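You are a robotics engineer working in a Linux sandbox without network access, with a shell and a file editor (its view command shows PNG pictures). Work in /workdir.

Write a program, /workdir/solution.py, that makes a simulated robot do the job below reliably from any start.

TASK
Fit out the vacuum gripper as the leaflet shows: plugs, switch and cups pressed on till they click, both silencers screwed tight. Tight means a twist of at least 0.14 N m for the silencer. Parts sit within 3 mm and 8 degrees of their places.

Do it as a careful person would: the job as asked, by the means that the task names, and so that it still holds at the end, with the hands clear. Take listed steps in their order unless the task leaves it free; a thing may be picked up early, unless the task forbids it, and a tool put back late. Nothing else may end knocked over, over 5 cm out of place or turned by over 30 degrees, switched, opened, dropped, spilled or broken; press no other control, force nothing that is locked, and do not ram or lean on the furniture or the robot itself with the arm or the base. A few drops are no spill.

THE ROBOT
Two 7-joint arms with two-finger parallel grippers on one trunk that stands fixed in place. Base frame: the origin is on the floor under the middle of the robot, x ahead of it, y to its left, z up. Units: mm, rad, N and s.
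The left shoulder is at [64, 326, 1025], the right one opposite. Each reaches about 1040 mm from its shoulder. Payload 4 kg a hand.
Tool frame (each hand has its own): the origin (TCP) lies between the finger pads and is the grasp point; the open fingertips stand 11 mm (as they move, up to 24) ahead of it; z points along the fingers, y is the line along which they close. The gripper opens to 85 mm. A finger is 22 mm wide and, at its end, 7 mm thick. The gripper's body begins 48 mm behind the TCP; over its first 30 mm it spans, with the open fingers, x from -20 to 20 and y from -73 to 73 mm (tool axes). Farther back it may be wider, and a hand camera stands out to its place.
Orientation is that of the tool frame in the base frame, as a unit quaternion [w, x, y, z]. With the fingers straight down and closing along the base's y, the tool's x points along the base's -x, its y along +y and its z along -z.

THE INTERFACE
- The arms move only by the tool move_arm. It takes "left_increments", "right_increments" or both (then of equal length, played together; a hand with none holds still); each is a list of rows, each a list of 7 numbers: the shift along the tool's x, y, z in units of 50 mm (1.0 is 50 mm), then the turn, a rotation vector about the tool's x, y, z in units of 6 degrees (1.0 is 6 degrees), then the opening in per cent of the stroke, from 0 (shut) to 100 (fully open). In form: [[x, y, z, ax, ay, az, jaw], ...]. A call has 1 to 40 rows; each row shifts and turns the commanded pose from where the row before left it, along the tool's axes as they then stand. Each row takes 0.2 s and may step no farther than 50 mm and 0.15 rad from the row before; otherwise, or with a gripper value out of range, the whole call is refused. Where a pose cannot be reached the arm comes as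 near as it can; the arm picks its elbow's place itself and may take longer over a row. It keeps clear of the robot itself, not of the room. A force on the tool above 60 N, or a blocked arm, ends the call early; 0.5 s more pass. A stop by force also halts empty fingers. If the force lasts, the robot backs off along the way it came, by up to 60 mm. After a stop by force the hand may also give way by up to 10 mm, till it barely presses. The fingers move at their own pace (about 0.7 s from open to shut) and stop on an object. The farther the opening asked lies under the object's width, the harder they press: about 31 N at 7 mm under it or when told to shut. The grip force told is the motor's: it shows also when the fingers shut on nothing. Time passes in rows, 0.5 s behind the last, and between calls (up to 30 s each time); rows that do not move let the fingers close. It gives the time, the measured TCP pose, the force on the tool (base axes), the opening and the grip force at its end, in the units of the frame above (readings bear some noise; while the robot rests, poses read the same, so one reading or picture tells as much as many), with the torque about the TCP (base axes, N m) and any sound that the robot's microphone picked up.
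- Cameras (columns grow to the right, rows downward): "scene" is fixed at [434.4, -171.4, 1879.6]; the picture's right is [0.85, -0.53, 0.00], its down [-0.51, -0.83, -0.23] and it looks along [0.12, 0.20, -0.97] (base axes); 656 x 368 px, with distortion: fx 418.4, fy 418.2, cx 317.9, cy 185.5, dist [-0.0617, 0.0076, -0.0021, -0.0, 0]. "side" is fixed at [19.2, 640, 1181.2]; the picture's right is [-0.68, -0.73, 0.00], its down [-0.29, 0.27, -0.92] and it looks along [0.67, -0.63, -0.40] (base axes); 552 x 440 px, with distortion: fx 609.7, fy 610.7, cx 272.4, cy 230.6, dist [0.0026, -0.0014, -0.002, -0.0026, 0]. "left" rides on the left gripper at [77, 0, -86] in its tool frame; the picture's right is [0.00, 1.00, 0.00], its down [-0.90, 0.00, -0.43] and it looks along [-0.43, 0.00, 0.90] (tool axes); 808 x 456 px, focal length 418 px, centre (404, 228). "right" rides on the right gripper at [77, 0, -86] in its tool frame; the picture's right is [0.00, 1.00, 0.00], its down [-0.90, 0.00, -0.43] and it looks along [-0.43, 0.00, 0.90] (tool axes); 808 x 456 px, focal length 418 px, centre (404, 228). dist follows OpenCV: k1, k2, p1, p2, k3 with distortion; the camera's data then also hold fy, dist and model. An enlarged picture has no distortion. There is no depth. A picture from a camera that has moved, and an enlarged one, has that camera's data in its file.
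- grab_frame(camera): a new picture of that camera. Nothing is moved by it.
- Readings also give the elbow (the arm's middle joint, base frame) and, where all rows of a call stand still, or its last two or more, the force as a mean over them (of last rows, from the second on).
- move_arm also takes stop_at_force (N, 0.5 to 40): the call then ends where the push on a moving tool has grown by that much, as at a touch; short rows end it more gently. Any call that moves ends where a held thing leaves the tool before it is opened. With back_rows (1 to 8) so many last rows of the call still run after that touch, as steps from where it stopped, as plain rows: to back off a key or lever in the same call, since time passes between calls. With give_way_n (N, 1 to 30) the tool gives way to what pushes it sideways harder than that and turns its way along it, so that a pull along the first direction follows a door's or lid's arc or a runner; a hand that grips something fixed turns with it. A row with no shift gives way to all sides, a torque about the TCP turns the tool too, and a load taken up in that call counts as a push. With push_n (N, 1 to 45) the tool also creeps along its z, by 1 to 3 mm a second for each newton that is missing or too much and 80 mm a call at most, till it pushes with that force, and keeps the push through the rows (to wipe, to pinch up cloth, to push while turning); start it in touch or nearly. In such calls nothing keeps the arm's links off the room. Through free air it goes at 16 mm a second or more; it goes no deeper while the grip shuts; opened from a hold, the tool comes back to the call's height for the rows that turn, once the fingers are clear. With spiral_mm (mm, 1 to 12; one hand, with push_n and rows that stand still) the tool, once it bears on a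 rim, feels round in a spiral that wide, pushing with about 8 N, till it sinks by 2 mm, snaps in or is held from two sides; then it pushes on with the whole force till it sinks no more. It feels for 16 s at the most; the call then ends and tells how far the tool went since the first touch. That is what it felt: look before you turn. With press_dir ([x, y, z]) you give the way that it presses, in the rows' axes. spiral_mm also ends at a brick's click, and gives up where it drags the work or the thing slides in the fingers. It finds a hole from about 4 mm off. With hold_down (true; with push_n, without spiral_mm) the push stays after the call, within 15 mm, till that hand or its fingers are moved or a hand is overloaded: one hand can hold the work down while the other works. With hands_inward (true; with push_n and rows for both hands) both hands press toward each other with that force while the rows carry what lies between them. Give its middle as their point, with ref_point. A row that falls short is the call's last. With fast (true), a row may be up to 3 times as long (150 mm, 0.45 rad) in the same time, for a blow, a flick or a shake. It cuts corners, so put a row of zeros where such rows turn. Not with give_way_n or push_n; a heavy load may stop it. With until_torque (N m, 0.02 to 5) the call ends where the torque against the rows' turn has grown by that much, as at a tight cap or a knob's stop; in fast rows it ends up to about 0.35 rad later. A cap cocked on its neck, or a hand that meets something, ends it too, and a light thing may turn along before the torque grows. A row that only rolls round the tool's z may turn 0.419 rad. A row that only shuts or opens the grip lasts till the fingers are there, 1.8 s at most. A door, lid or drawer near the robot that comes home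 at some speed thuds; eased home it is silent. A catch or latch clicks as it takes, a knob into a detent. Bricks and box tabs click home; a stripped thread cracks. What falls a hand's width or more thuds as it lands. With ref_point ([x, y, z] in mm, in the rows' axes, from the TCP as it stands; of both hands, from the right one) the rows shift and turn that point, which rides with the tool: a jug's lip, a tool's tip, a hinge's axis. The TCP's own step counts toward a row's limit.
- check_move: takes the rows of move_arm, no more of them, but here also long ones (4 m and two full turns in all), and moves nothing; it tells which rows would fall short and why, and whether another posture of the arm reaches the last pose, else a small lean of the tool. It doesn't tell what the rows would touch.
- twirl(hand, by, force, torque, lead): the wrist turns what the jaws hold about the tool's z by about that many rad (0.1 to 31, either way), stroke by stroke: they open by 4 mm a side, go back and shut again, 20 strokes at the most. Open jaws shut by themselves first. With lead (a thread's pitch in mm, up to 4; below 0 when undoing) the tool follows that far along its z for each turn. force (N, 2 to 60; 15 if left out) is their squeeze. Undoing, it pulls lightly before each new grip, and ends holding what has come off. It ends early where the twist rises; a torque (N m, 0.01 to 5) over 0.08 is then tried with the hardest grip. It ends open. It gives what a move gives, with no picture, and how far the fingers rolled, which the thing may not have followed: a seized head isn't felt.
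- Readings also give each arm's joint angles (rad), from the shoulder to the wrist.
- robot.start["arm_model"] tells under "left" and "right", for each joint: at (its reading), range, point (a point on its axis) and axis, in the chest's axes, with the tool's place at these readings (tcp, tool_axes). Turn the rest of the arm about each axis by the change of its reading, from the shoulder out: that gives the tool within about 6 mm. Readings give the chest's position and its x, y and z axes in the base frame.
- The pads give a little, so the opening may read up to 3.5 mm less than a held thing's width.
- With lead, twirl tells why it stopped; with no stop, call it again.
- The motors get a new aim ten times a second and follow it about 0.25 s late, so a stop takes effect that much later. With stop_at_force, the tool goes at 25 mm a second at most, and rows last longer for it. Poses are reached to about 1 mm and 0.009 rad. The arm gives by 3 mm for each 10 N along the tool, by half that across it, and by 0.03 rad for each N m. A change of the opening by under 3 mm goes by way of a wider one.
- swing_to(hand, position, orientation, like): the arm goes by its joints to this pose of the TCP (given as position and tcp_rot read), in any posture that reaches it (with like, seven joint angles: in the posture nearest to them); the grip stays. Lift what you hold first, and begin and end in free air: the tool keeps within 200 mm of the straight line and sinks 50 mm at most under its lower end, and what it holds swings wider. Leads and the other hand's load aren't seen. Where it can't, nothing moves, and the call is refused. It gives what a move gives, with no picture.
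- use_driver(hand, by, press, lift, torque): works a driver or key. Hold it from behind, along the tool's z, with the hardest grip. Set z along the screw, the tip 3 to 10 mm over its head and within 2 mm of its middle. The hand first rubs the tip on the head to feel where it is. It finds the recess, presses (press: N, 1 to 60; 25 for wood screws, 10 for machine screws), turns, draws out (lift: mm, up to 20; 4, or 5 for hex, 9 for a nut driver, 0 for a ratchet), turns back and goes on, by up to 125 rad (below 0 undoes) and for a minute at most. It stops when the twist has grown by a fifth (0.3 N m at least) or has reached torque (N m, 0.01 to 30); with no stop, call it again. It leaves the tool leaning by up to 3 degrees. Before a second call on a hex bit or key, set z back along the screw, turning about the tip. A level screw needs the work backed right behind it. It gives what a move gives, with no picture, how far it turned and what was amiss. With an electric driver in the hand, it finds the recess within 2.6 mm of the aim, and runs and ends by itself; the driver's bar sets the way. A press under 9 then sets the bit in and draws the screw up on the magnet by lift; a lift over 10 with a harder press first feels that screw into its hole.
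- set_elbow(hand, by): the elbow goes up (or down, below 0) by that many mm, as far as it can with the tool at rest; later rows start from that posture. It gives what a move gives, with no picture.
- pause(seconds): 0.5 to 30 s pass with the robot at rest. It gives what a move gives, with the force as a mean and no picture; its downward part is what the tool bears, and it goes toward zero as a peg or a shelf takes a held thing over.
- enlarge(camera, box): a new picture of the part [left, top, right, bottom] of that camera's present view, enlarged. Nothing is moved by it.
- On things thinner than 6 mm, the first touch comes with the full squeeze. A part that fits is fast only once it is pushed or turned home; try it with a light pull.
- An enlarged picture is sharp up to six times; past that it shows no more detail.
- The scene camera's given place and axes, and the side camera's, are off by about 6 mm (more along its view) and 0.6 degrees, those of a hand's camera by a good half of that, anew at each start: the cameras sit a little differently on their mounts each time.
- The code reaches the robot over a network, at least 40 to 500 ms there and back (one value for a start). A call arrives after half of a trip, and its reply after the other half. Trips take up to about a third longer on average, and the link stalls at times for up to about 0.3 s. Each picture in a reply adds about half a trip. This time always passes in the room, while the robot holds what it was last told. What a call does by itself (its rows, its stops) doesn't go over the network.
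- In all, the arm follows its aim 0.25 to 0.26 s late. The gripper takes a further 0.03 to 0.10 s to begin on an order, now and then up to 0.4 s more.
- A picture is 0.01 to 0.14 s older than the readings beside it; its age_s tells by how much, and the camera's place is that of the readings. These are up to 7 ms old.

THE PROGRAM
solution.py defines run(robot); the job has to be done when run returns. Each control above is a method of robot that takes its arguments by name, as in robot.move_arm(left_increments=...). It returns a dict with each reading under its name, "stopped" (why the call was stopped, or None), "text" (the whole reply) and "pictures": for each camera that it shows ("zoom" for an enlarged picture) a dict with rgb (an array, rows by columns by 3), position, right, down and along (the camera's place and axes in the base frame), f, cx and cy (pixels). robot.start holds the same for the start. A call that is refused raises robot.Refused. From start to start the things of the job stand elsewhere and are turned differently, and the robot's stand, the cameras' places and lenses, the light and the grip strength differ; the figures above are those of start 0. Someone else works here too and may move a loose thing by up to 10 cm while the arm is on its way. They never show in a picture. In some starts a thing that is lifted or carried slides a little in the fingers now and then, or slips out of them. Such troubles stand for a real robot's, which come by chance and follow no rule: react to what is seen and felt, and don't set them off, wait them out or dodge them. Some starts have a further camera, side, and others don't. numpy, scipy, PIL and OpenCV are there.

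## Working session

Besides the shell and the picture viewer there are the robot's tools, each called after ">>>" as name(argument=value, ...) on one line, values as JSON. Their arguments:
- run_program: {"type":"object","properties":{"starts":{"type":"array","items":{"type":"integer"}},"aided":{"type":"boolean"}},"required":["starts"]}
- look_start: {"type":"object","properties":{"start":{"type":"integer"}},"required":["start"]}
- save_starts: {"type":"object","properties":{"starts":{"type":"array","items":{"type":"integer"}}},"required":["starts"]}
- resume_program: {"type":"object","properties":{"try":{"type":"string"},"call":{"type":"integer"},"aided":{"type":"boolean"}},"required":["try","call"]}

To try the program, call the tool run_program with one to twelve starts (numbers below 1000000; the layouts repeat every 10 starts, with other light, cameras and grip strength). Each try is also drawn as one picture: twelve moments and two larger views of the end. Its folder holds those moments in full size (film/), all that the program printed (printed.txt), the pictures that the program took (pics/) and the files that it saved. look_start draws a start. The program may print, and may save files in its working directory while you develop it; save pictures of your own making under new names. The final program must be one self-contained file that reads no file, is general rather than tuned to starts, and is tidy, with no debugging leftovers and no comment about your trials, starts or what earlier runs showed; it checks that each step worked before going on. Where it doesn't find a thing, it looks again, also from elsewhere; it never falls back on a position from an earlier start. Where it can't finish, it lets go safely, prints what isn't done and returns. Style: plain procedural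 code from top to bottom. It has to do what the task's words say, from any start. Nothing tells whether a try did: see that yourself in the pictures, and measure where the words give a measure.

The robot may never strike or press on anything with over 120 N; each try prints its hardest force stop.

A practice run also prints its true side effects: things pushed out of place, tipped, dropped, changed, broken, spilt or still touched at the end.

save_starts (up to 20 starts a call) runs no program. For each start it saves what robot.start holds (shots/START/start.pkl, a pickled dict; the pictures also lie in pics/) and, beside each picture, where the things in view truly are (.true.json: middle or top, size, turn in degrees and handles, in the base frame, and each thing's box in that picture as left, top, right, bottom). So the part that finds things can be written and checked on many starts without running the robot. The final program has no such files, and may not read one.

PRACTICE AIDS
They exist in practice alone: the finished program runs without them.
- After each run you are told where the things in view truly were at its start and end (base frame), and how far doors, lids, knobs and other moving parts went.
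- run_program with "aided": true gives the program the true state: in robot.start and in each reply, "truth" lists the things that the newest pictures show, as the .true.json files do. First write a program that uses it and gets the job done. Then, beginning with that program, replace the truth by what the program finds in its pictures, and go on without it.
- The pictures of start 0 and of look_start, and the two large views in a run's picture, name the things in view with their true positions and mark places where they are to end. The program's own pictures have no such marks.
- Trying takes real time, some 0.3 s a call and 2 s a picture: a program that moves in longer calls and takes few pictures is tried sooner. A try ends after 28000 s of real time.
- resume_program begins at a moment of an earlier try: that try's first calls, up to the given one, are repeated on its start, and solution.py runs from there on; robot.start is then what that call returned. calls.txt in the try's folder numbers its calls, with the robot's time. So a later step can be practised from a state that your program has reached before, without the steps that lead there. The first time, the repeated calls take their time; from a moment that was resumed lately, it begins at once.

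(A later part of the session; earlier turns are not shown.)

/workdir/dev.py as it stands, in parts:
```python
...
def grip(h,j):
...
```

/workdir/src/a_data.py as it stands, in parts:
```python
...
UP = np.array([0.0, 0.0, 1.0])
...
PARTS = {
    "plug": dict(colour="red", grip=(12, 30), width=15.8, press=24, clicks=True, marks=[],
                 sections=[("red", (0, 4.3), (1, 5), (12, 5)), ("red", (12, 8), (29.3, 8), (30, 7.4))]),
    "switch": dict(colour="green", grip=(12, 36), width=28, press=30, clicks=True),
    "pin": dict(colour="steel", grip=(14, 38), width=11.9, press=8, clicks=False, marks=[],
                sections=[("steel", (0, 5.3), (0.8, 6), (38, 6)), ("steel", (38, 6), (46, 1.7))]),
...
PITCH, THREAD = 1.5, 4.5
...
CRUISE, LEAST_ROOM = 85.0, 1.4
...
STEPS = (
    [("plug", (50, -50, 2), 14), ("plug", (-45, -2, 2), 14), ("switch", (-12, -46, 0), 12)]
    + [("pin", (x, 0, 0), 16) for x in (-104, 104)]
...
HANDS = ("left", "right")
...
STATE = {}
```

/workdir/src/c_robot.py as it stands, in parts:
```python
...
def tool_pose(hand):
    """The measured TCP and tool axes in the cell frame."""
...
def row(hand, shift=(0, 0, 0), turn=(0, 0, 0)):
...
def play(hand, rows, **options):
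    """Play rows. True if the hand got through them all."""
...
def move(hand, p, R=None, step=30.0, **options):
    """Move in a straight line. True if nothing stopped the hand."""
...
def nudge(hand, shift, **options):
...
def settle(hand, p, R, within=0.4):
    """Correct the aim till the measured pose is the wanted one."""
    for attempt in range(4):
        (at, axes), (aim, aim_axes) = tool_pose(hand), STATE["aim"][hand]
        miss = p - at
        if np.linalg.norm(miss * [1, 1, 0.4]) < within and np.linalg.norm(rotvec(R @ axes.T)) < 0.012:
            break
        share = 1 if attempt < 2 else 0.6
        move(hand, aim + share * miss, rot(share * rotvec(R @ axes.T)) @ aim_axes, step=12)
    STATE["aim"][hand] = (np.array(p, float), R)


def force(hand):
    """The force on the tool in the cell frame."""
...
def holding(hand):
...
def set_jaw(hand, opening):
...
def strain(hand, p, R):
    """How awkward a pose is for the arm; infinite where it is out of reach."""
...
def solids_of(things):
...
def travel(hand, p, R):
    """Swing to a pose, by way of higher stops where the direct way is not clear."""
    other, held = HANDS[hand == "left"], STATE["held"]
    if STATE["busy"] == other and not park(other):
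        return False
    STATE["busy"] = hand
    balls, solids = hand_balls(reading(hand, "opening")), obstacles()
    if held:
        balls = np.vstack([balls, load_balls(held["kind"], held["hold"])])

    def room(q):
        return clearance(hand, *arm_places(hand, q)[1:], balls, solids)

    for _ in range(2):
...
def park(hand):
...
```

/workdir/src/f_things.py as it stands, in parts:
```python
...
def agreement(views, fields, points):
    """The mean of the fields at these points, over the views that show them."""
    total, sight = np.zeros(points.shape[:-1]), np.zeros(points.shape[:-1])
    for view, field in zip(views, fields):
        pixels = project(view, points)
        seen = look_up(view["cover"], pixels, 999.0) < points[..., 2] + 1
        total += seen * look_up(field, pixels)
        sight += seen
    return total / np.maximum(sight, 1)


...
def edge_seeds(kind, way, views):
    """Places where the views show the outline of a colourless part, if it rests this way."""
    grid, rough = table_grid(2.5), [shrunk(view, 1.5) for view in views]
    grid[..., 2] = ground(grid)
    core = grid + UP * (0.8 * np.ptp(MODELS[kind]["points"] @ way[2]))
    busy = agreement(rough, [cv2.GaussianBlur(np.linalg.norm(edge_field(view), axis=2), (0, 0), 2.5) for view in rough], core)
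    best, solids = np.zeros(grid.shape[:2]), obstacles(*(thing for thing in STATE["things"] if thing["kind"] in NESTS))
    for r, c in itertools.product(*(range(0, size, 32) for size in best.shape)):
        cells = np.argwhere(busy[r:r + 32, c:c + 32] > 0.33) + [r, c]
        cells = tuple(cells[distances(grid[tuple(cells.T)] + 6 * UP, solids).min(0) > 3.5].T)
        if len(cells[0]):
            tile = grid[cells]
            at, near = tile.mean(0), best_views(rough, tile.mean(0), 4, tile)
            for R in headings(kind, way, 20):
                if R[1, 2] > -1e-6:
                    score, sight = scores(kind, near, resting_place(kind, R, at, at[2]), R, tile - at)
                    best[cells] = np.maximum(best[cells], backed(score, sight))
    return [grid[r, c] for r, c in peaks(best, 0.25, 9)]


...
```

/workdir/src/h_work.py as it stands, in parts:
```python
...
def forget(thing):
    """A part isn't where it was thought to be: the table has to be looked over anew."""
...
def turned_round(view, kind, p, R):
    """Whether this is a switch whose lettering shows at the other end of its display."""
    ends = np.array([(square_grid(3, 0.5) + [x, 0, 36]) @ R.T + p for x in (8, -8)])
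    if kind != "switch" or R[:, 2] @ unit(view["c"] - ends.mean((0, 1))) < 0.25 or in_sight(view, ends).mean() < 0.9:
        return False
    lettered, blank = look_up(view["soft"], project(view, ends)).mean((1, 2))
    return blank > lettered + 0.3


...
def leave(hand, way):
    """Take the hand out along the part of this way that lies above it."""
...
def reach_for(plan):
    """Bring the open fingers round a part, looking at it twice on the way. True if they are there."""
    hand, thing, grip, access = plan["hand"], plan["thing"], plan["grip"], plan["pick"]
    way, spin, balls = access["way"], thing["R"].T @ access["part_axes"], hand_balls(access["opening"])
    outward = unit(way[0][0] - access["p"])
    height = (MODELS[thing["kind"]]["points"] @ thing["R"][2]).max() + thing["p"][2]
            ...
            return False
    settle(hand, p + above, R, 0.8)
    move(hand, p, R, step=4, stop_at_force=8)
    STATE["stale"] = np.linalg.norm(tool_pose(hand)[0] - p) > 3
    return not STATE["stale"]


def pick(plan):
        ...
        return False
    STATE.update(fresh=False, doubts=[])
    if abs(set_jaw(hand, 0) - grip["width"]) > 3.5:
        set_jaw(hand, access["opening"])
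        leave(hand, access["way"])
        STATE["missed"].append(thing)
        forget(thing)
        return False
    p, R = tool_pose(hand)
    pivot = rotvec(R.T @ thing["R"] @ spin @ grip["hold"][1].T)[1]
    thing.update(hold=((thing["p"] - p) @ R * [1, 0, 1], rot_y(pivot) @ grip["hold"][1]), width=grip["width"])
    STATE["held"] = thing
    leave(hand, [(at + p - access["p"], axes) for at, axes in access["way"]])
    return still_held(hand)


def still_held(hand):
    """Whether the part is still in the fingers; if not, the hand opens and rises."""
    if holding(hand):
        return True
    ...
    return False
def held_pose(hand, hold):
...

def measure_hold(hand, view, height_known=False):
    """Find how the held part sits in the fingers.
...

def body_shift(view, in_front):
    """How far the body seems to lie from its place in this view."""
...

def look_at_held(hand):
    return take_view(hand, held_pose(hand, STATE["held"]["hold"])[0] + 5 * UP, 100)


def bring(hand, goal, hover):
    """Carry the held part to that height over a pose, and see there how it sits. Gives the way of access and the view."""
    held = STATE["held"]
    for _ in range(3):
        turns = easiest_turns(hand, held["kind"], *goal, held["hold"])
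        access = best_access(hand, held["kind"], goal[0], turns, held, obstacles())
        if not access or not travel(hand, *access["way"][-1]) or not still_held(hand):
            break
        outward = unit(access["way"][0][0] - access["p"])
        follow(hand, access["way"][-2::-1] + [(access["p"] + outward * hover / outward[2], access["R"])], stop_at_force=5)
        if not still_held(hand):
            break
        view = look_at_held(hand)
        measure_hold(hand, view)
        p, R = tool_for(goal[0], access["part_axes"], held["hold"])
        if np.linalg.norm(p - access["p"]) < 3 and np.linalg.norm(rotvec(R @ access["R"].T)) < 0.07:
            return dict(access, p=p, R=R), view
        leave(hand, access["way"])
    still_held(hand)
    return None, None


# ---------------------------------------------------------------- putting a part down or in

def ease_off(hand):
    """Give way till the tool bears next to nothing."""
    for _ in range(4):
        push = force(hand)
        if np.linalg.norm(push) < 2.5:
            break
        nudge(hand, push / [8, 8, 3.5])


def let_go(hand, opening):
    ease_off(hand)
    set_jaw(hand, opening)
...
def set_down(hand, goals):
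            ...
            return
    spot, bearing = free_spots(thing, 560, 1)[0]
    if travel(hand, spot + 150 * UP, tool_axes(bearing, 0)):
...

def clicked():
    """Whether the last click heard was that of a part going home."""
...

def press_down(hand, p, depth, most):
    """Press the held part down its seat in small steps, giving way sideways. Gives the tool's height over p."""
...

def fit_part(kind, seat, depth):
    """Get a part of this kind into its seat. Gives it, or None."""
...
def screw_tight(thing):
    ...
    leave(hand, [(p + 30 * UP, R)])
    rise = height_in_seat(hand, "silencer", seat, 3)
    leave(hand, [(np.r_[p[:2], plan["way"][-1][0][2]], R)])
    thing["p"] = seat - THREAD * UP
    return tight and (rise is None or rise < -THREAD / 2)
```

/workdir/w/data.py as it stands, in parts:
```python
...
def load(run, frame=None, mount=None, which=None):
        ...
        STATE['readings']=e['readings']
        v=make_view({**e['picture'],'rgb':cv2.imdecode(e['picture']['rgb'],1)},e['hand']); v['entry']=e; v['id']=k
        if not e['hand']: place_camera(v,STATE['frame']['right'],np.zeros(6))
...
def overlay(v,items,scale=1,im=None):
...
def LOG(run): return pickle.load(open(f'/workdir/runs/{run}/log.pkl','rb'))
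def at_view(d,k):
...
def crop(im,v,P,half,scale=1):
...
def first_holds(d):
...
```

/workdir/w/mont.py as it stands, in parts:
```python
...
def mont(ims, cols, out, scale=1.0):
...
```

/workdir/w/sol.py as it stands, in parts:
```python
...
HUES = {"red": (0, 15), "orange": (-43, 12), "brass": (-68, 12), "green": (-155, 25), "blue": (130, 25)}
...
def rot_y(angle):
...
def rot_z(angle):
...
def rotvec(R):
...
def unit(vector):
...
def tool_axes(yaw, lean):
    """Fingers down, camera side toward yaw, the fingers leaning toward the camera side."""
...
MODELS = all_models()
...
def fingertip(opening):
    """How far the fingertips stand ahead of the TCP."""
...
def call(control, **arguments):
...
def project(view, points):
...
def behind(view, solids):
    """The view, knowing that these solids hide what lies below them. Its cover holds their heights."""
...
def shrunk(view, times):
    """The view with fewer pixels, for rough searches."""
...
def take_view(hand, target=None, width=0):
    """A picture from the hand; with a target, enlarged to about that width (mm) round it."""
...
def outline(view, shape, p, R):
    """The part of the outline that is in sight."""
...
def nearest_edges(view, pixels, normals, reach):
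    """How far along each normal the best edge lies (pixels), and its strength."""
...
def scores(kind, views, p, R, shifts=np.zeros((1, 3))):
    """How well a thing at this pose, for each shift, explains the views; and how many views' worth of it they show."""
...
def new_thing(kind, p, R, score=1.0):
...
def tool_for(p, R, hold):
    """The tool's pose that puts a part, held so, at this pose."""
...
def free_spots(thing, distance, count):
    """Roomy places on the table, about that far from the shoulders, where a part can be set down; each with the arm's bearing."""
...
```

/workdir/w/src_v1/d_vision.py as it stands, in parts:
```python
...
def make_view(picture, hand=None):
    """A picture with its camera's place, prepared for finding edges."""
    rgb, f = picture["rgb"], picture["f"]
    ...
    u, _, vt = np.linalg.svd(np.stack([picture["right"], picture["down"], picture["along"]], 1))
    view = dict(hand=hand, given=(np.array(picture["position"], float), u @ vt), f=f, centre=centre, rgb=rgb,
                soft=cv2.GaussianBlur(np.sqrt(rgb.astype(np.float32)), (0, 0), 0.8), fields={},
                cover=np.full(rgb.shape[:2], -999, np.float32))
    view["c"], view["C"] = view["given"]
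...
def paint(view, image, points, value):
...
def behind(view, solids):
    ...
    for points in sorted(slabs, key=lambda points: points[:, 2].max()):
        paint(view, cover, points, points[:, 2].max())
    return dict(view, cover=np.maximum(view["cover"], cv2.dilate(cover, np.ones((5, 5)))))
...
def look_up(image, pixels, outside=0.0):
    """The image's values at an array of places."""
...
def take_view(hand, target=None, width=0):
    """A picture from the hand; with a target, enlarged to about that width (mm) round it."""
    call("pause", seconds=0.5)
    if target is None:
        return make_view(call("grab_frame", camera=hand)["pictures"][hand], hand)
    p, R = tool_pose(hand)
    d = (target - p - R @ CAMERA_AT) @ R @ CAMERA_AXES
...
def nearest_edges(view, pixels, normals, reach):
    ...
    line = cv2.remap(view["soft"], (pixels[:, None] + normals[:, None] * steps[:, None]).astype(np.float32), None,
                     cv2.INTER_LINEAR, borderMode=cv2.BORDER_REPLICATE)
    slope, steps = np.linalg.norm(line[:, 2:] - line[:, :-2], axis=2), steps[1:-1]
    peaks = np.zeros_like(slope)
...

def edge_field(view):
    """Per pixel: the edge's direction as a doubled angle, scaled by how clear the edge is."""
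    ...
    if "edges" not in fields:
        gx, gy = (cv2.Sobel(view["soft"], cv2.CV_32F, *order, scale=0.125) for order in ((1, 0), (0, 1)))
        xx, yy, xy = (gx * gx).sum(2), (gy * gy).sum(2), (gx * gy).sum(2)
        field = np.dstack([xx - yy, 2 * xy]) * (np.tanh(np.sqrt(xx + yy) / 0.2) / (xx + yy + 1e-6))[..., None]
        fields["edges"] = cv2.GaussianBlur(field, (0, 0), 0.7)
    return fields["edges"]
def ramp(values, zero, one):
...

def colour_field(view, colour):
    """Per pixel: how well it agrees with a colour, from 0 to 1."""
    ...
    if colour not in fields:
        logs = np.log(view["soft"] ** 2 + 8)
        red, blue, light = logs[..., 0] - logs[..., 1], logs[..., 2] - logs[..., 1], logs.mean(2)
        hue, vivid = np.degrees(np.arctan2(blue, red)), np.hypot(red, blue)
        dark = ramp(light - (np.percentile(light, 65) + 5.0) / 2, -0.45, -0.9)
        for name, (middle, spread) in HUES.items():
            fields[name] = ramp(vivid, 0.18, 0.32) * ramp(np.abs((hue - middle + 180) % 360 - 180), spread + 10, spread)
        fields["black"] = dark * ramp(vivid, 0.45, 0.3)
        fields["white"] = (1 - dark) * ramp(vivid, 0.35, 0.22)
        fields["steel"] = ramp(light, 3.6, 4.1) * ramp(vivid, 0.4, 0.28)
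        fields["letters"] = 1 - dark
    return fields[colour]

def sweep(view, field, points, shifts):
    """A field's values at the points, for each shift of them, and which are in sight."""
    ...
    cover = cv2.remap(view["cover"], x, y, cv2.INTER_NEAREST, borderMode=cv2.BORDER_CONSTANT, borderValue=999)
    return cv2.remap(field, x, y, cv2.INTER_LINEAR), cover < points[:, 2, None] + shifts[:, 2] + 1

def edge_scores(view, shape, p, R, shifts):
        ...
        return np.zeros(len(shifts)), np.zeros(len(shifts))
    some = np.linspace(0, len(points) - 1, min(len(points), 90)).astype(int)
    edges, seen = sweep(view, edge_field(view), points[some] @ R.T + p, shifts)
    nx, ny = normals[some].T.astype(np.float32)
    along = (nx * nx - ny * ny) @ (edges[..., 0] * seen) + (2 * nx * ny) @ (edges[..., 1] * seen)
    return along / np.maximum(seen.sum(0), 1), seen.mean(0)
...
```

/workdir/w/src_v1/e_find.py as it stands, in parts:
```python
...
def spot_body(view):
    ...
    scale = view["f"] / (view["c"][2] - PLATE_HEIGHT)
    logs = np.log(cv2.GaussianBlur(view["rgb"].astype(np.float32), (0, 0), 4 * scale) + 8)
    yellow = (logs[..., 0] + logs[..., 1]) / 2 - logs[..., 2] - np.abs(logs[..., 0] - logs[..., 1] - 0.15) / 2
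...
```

View /workdir/w/a.png

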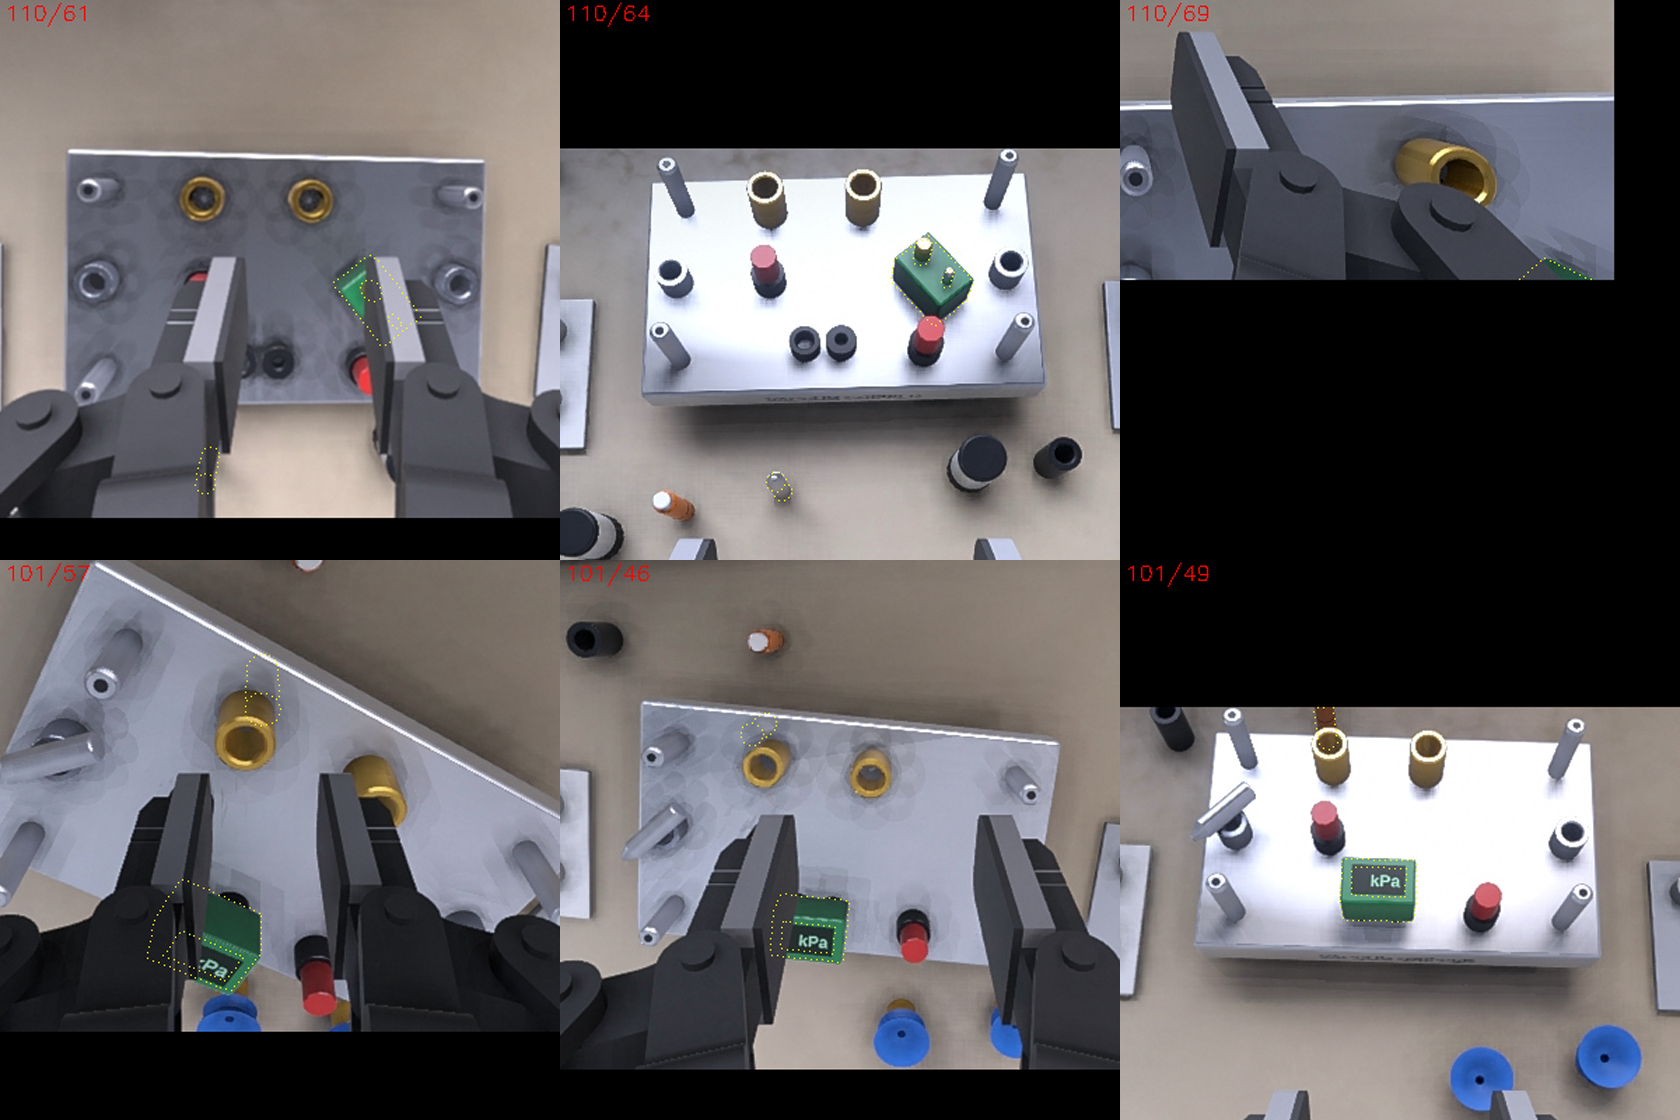

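```bash
cd /workdir; cp -r src w/src_v2; python3 - <<'E'
import re
def sub(path, old, new, count=1):
    s=open(path).read(); assert old in s, (path, old); open(path,'w').write(s.replace(old,new) if count==0 else s.replace(old,new,count))
V='src/d_vision.py'
sub(V,'''    """A picture with its camera's place, prepared for finding edges."""''','''    """A picture with its camera's place. soft holds its blurred square root, in steps of 1 / 4000."""''')
sub(V,'''f=f, centre=centre, rgb=rgb,
                soft=cv2.GaussianBlur(np.sqrt(rgb.astype(np.float32)), (0, 0), 0.8), fields={},
                cover=np.full(rgb.shape[:2], -999, np.float32))''','''f=f, centre=centre, fields={},
                soft=cv2.GaussianBlur((4000 * np.sqrt(rgb.astype(np.float32))).astype(np.uint16), (0, 0), 0.8),
                cover=np.full(rgb.shape[:2], -999, np.int16))''')
sub(V,"paint(view, cover, points, points[:, 2].max())","paint(view, cover, points, round(points[:, 2].max()))")
sub(V,'''                     cv2.INTER_LINEAR, borderMode=cv2.BORDER_REPLICATE)
''','''                     cv2.INTER_LINEAR, borderMode=cv2.BORDER_REPLICATE) / 4000
''')
sub(V,'''def edge_field(view):''','''def packed(values):
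    """Values from -1 to 1 as bytes, to save memory."""
    return np.round((values + 1) * 127).astype(np.uint8)


def unpacked(values):
    return values / np.float32(127) - 1


def edge_field(view):''')
sub(V,"*order, scale=0.125)","*order, scale=0.125 / 4000)")
sub(V,'''fields["edges"] = cv2.GaussianBlur(field, (0, 0), 0.7)''','''fields["edges"] = packed(cv2.GaussianBlur(field, (0, 0), 0.7))''')
sub(V,'''        logs = np.log(view["soft"] ** 2 + 8)
''','''        logs = np.log(brightness(view) + 8)
''')
sub(V,'''        for name, (middle, spread) in HUES.items():
            fields[name] = ramp(vivid, 0.18, 0.32) * ramp(np.abs((hue - middle + 180) % 360 - 180), spread + 10, spread)
        fields["black"] = dark * ramp(vivid, 0.45, 0.3)
        fields["white"] = (1 - dark) * ramp(vivid, 0.35, 0.22)
        fields["steel"] = ramp(light, 3.6, 4.1) * ramp(vivid, 0.4, 0.28)
        fields["letters"] = 1 - dark
''','''        for name, (middle, spread) in HUES.items():
            fields[name] = packed(ramp(vivid, 0.18, 0.32) * ramp(np.abs((hue - middle + 180) % 360 - 180), spread + 10, spread))
        fields["black"] = packed(dark * ramp(vivid, 0.45, 0.3))
        fields["white"] = packed((1 - dark) * ramp(vivid, 0.35, 0.22))
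        fields["steel"] = packed(ramp(light, 3.6, 4.1) * ramp(vivid, 0.4, 0.28))
        fields["letters"] = packed(1 - dark)
''')
sub(V,'''def colour_field(view, colour):''','''def brightness(view):
    return (view["soft"] / np.float32(4000)) ** 2


def colour_field(view, colour):''')
sub(V,"    return cv2.remap(field, x, y, cv2.INTER_LINEAR), cover","    return unpacked(cv2.remap(field, x, y, cv2.INTER_LINEAR)), cover")
sub(V,'''    some = np.linspace(0, len(points) - 1, min(len(points), 90)).astype(int)
    edges, seen = sweep(view, edge_field(view), points[some] @ R.T + p, shifts)
    nx, ny = normals[some].T.astype(np.float32)
''','''    return edges_along(view, points @ R.T + p, normals, shifts)


def edges_along(view, points, normals, shifts):
    """For each shift of these points: how well edges with these normals pass through them, and the share of them in sight."""
    some = np.linspace(0, len(points) - 1, min(len(points), 90)).astype(int)
    edges, seen = sweep(view, edge_field(view), points[some], shifts)
    nx, ny = normals[some].T.astype(np.float32)
''')
sub(V,'''    call("pause", seconds=0.5)
    if target is None:
''','''    if target is None:
        call("pause", seconds=0.5)
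''')
F='src/e_find.py'
sub(F,'''view["rgb"].astype(np.float32)''','brightness(view)')
T='src/f_things.py'
sub(T,"total += seen * look_up(field, pixels)","total += seen * unpacked(look_up(field, pixels))")
sub(T,"[cv2.GaussianBlur(np.linalg.norm(edge_field(view), axis=2), (0, 0), 2.5) for view in rough], core)","(packed(cv2.GaussianBlur(np.linalg.norm(unpacked(edge_field(view)), axis=2), (0, 0), 2.5)) for view in rough), core)")
sub('src/h_work.py',"return blank > lettered + 0.3","return blank > lettered + 1200")
sub('w/data.py',"v['entry']=e; v['id']=k","v['entry']=e; v['id']=k; v['rgb']=cv2.imdecode(e['picture']['rgb'],1)",0)
E
./build.sh; cd w; python3 m1.py; python3 t4.py 0 1 2 3 4 5 6 7 8 9
```

```text
base 79.05859375
log 93.30859375
views 21 188.35546875
385.875 29.76266622543335
lea[-17.  167.1]:0.96 lef[-234.7  -39.6]:0.91 rig[234.7 -39.7]:0.77 cup[319.8 100.5]:0.89 cup[ 235.4 -166.1]:0.86 cup[-127.8 -131.1]:0.85 cup[ 117.1 -152.5]:0.79 swi[190.1  45.8]:0.79 car[-182.6 -118.4]:0.79 plu[376.9 -57. ]:0.78 car[-106.  -183.1]:0.77 plu[ 331.1 -149.8]:0.77 sle[-259.2   86.9]:0.88 sle[-260.1 -125.5]:0.83 sle[ 177.8 -189.6]:0.77 sle[  47.2 -123.5]:0.77 sil[ 428.3 -148.5]:0.77 sil[-295.  -174.9]:0.74 pin[-358.3  -78.7]:0.71 pin[ -18.1 -161.9]:0.66
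start 0 28.0s
   pin 0.71 e1.0 | pin 0.67 e1.2 | plu 0.47 e1.0
   missing {} best rest [('pin', 0.4, [-299.0, -142.0, -27.0]), ('pin', 0.4, [215.0, 194.0, -27.0]), ('pin', 0.38, [-218.0, 143.0, -27.0])]
start 1 21.2s
   swi 0.82 e99.0 [450.  30. -32.] z[ 0. -0.  1.] | pin 0.74 e0.8 | pin 0.66 e1.0
   missing {} best rest [('pin', 0.39, [-94.0, -9.0, 23.0]), ('pin', 0.38, [156.0, 224.0, -27.0]), ('sleeve', 0.27, [22.0, -74.0, -35.0])]
start 2 26.2s
   swi 0.70 e99.0 [235.  90. -32.] z[0. 0. 1.] | pin 0.70 e1.4 | pin 0.63 e1.7
   missing {} best rest [('pin', 0.49, [-296.0, -193.0, -27.0]), ('pin', 0.46, [242.0, -127.0, -27.0]), ('pin', 0.43, [-293.0, -163.0, -27.0])]
start 3 36.2s
   swi 0.68 e99.0 [190.  46. -32.] z[0. 0. 1.] | sil 0.61 e1.2 | pin 0.70 e1.3 | pin 0.52 e96.2 [-82. -93. -44.] z[-1.  0. -0.]
   missing {} best rest [('pin', 0.44, [-14.0, -173.0, -27.0]), ('pin', 0.41, [-129.0, 36.0, -44.0]), ('pin', 0.41, [236.0, -89.0, -38.0])]
start 4 18.2s
   swi 0.72 e99.0 [ 343. -115.  -32.] z[ 0. -0.  1.] | plu 0.58 e1.2 | pin 0.77 e1.6 | pin 0.68 e1.6
   missing {} best rest [('pin', 0.39, [-93.0, -198.0, -27.0]), ('pin', 0.37, [-228.0, 127.0, -27.0]), ('pin', 0.37, [-18.0, -146.0, -27.0])]
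start 5 31.6s
   swi 0.65 e99.0 [  91. -104.  -32.] z[ 0. -0.  1.] | car 0.62 e0.9 | pin 0.63 e0.6 | pin 0.70 e1.1
   missing {} best rest [('pin', 0.58, [80.0, -115.0, -44.0]), ('pin', 0.57, [83.0, -119.0, -44.0]), ('pin', 0.44, [187.0, -194.0, -27.0])]
start 6 22.2s
   swi 0.60 e99.0 [ 207. -134.  -29.] z[-0.1 -1.   0. ] | pin 0.76 e1.4 | pin 0.73 e0.8
   missing {} best rest [('pin', 0.43, [-102.0, -68.0, 23.0]), ('pin', 0.39, [103.0, -83.0, -27.0]), ('pin', 0.38, [-119.0, -67.0, 23.0])]
start 7 19.6s
   swi 0.70 e99.0 [ 194. -156.  -32.] z[-0. -0.  1.] | pin 0.80 e0.8 | pin 0.68 e0.3
   missing {} best rest [('pin', 0.5, [-94.0, -60.0, 23.0]), ('pin', 0.42, [-97.0, -14.0, 23.0]), ('sleeve', 0.26, [82.0, -75.0, -35.0])]
start 8 25.8s
   swi 0.68 e99.0 [248. -28. -36.] z[ 1.  0. -0.] | sle 0.59 e0.6 | pin 0.74 e1.4 | pin 0.62 e1.2
   missing {} best rest [('pin', 0.44, [-99.0, 72.0, 23.0]), ('pin', 0.4, [162.0, -63.0, -21.0]), ('pin', 0.36, [31.0, 35.0, 23.0])]
start 9 50.5s
   swi 0.70 e99.0 [ 349. -116.  -32.] z[ 0. -0.  1.] | sle 0.62 e1.4 | pin 0.58 e1.4 | sil 0.56 e1.5 | pin 0.52 e1.4
   missing {} best rest [('pin', 0.45, [-127.0, 45.0, -44.0]), ('pin', 0.43, [-257.0, -88.0, -38.0]), ('pin', 0.43, [60.0, 79.0, -44.0])]
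```

```bash
cd /workdir; python3 - <<'E'
def sub(path, old, new, count=1):
    s=open(path).read(); assert old in s, (path, old); open(path,'w').write(s.replace(old,new,count))
def between(path, a, b, new):
    s=open(path).read(); i=s.index(a); j=s.index(b,i); open(path,'w').write(s[:i]+new+s[j:])
H='src/h_work.py'
sub(H,'''    settle(hand, p + above, R, 0.8)
    move(hand, p, R, step=4, stop_at_force=8)
    STATE["stale"] = np.linalg.norm(tool_pose(hand)[0] - p) > 3
    return not STATE["stale"]
''','''    settle(hand, p + above, R, 1.2)
    if move(hand, p, R, step=4, stop_at_force=8):
        settle(hand, p, R, 1.5)
    STATE["stale"] = np.linalg.norm(tool_pose(hand)[0] - p) > 3
    return not STATE["stale"]
''')
between(H,'''    STATE.update(fresh=False, doubts=[])''','''def still_held''','''    STATE.update(fresh=False, doubts=[])
    if abs(set_jaw(hand, 0) - grip["width"]) < 3.5:
        p, R = tool_pose(hand)
        pivot = rotvec(R.T @ thing["R"] @ spin @ grip["hold"][1].T)[1]
        thing.update(hold=((thing["p"] - p) @ R * [1, 0, 1], rot_y(pivot) @ grip["hold"][1]), width=grip["width"])
        STATE["held"] = thing
        note_edges(hand, look_at_held(hand))
        lifted = leave(hand, [(at + p - access["p"], axes) for at, axes in access["way"]])
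        if lifted or not holding(hand):
            return still_held(hand)
    set_jaw(hand, access["opening"])
    leave(hand, access["way"])
    STATE["missed"].append(thing)
    forget(thing)
    return False


''')
between(H,'def measure_hold','def body_shift','''def look_at_held(hand):
    return take_view(hand, held_pose(hand, STATE["held"]["hold"])[0] + 5 * UP, 100)


def note_edges(hand, view):
    """Remember the held part's edges as this view shows them: their points in the tool frame, and their normals in the picture."""
    held, (at, axes) = STATE["held"], tool_pose(hand)
    if turned_round(view, held["kind"], *held_pose(hand, held["hold"])):
        held["hold"] = (held["hold"][0], held["hold"][1] @ rot_z(np.pi))
    p, R = held_pose(hand, held["hold"])
    points, normals = outline(view, MODELS[held["kind"]]["shape"], p, R)
    points = points @ R.T + p
    offset, strength = nearest_edges(view, project(view, points), normals, 4)
    offset *= (points - view["c"]) @ view["C"][:, 2] / view["f"]
    points += (normals * offset[:, None]) @ view["C"][:, :2].T
    held["edges"] = ((points - at) @ axes)[strength > 0.2], normals[strength > 0.2]


def check_hold(hand, view):
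    """See whether the held part has slid or pivoted in the fingers since its edges were noted, and correct its hold."""
    held, (at, axes), rough = STATE["held"], tool_pose(hand), shrunk(view, 2)
    (points, normals), pad = held["edges"], np.array([0, 0, fingertip(held["width"]) - 8])
    if len(points) < 20:
        return
    slides = np.array(list(itertools.product(np.arange(-6, 6.1, 0.3), np.arange(-15, 24, 0.5))))
    shifts = slides @ [unit(np.cross(axes[2], [0, 1, 0])), -axes[2]]
    best = (edges_along(rough, points @ axes.T + at, normals, np.zeros((1, 3)))[0][0] + 0.04, None, None)
    for pivot in np.radians(np.arange(-30, 31, 1.5)):
        score, seen = edges_along(rough, (pad + (points - pad) @ rot_y(pivot).T) @ axes.T + at, normals, shifts @ axes.T)
        score = score * np.sqrt(seen) - np.sqrt(np.abs(slides)) @ [0.05, 0.01] - 0.25 * np.sqrt(abs(pivot))
        if score.max() > best[0]:
            best = (score.max(), shifts[score.argmax()], rot_y(pivot))
    _, shift, turn = best
    if shift is not None:
        held["hold"] = pad + turn @ (held["hold"][0] - pad) + shift, turn @ held["hold"][1]
        held["edges"] = pad + (points - pad) @ turn.T + shift, normals


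''')
sub(H,'''def look_at_held(hand):
    return take_view(hand, held_pose(hand, STATE["held"]["hold"])[0] + 5 * UP, 100)


def bring''','def bring')
sub(H,'''        measure_hold(hand, view)
        p, R = tool_for(goal[0], access["part_axes"], held["hold"])
        if np.linalg.norm(p - access["p"]) < 3 and np.linalg.norm(rotvec(R @ access["R"].T)) < 0.07:
''','''        check_hold(hand, view)
        p, R = tool_for(goal[0], access["part_axes"], held["hold"])
        lower = np.r_[(p - access["p"])[:2], min(0, p[2] - access["p"][2])]
        if np.linalg.norm(lower) < 2 and np.linalg.norm(rotvec(R @ access["R"].T)) < 0.06:
''')
between(H,'''    spot, bearing = free_spots(thing, 560, 1)[0]''','def clicked','''    for spot, bearing in free_spots(thing, 560, 12):
        if np.isfinite(strain(hand, spot, tool_axes(bearing, 0))) and travel(hand, spot + 170 * UP, tool_axes(bearing, 0)):
            move(hand, spot, step=4, stop_at_force=4)
            break
    let_go(hand, thing["width"] + 14)
    nudge(hand, UP * max(0, CRUISE + 30 - tool_pose(hand)[0][2]))
    forget(thing)


''')
between(H,'def press_down','def fit_part','''def entered(height, depth):
    return height < depth - min(5, depth / 2)


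def press_down(hand, p, depth):
    """Press the held part down its seat in small steps, giving way sideways. Gives the tool's height over p."""
    part, free = PARTS[STATE["held"]["kind"]], 0
    for _ in range(40):
        push, height = force(hand), tool_pose(hand)[0][2] - p[2]
        most = 3 if not part["clicks"] and abs(height) < 1.5 else part["press"] if entered(height, depth) else min(part["press"], 9)
        if clicked() or not holding(hand) or height < -8 or push[2] > most:
            break
        free = free + 1 if np.linalg.norm(push) < 2.5 else 0
        if free > 2 and height > 4:
            nudge(hand, -height * UP, step=1.5, stop_at_force=4)
            free = 0
        else:
            nudge(hand, np.r_[push[:2] / 10 * (np.linalg.norm(push[:2]) > 2), -2.2 if 4 < push[2] < most - 8 else -1.2])
    return tool_pose(hand)[0][2] - p[2]


def caught(hand):
    """Whether a seat holds the held part from both sides."""
    side, pushes = STATE["aim"][hand][1][:, 1], []
    for shift in (2, -4, 2):
        nudge(hand, shift * side)
        pushes.append(force(hand) @ side)
    return pushes[1] - pushes[0] > 7


def press_home(hand, p, R, depth):
    """Lower the held part into its seat, which is that deep, till the tool is at p. Gives "home", "part way" or None.

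    A part that should click, but wasn't heard to, is tried with a light pull.
    """
    clicks = PARTS[STATE["held"]["kind"]]["clicks"]
    STATE["sounds"] = []
    if move(hand, p + (depth + 3) * UP, R, step=3, stop_at_force=5):
        settle(hand, p + (depth + 3) * UP, R, 0.6)
        move(hand, p, step=1.5, stop_at_force=4)
    for feel_round in (True, False):
        height = press_down(hand, p, depth)
        if not holding(hand):
            break
        if clicked() if clicks else abs(height) < 1.5:
            return "home"
        ease_off(hand)
        if entered(height, depth) and caught(hand):
            return "home" if clicks and abs(height) < 1.5 and not nudge(hand, 4 * UP, step=0.5, stop_at_force=6) else "part way"
        if feel_round:
            play(hand, [row(hand)] * 2, push_n=8, spiral_mm=4, press_dir=(-R[2]).tolist())
            STATE["aim"][hand] = (tool_pose(hand)[0], R)
    return None


def seat_held(hand, seat, depth):
    """Get the held part into its seat. Gives the way of access, and how far the part went."""
    thing = STATE["held"]
    for _ in range(2):
        access, view = bring(hand, (seat, np.eye(3)), depth + PARTS[thing["kind"]].get("hover", 12))
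        if not access:
            break
        p, R = held_pose(hand, thing["hold"])
        p, R = tool_for(seat + body_shift(view, [dict(thing, p=p, R=R)]), access["part_axes"], thing["hold"])
        reached = press_home(hand, p, R, depth)
        if reached:
            return access, reached
        ease_off(hand)
        leave(hand, access["way"])
        if not still_held(hand):
            break
    return None, None


def height_in_seat(hand, kind, seat, depth):
    """How high over its seat a part of this kind is seen to sit there; None if there is none."""
    thing = new_thing(kind, seat, np.eye(3))
    view = take_view(hand, seat + 20 * UP, 120)
    rises = np.arange(-2.5, depth + 1, 0.5)
    shift = body_shift(view, [thing])
    beside = [other for other in STATE["things"] if other["mounted"] and np.linalg.norm((other["p"] - seat)[:2]) > 1]
    view = behind(view, MODELS["body"]["solids"] + solids_of(beside))
    score, _ = scores(kind, [view], seat + shift, np.eye(3), np.outer(rises, UP))
    return rises[score.argmax()] if score.max() > 0.3 else None


def mount(hand, seat, depth):
    """Put the held part in its seat, let go, and look at it. True if it is home; else it may be left loose in the seat."""
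    thing = STATE["held"]
    access, reached = seat_held(hand, seat, depth)
    if reached:
        let_go(hand, access["opening"])
        forget(thing)
        nudge(hand, 30 * UP, step=8)
    elif STATE["held"] or np.linalg.norm((tool_pose(hand)[0] - seat)[:2]) > 40:
        return False
    rise = height_in_seat(hand, thing["kind"], seat, depth)
    if reached:
        leave(hand, access["way"])
    if rise is not None:
        slid_home = reached and not PARTS[thing["kind"]]["clicks"] and rise < 2.6
        thing["mounted"] = bool(reached == "home" and rise < 5 or slid_home)
        thing.update(p=seat + (0 if thing["mounted"] else max(rise, 0)) * UP, R=np.eye(3))
        STATE["things"].append(thing)
        STATE["stale"] = False
    return thing["mounted"]


''')
sub(H,'''    rise = height_in_seat(hand, "silencer", seat, 3)
''','''    thing["p"] = seat - THREAD * UP
    rise = height_in_seat(hand, "silencer", thing["p"], THREAD + 3)
''')
sub(H,'''    thing["p"] = seat - THREAD * UP
    return tight and (rise is None or rise < -THREAD / 2)''','''    return tight and (rise is None or rise < THREAD - 1.2)''')
C='src/c_robot.py'
sub(C,'''    for attempt in range(4):
''','''    for share in (0.8, 0.6, 0.5):
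''')
sub(C,'''        share = 1 if attempt < 2 else 0.6
''','')
sub(C,'''    other, held = HANDS[hand == "left"], STATE["held"]
    if STATE["busy"] == other and not park(other):
        return False
''','''    other, held = HANDS[hand == "left"], STATE["held"]
    if STATE["busy"] == other and not park(other):
        return False
''')
sub('src/a_data.py','("switch", (-12, -46, 0), 12)','("switch", (-12, -46, 1.5), 13.5)')
sub('src/a_data.py','''width=11.9, press=8, clicks=False, marks=[],''','''width=11.9, press=8, clicks=False, marks=[("steel", 46, 1.7)],''')
E
cd w; cat > h8.py <<'E'
from data import *
d=LOG('019_start108')
ims=[]
for run,k in (('108',28),('108',32),('100',44),('109',67)):
    d=LOG('019_start'+run); v=at_view(d,k); h=STATE['held']; p,R=held_pose(v['hand'],h['hold'])
    im=overlay(v,[(MODELS['pin']['shape'],p,R)],4)
    ims.append(crop(im,v,p+R@[0,0,36],55,4))
for run,kind in (('108','sleeve'),('108','cartridge'),('108','switch'),('108','silencer')):
    d=LOG('019_start'+run); k=[k for k in first_holds(d) if d['log'][k]['held']['kind']==kind][-1]; v=at_view(d,k); h=STATE['held']; p,R=held_pose(v['hand'],h['hold'])
    im=overlay(v,[(MODELS[kind]['shape'],p,R)],2)
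    ims.append(crop(im,v,p+R@MODELS[kind]['middle'],110,2))
mont(ims,4,'a.png')
E
cd ..; ./build.sh; cd w; python3 h8.py
```

```text
(no output)
```

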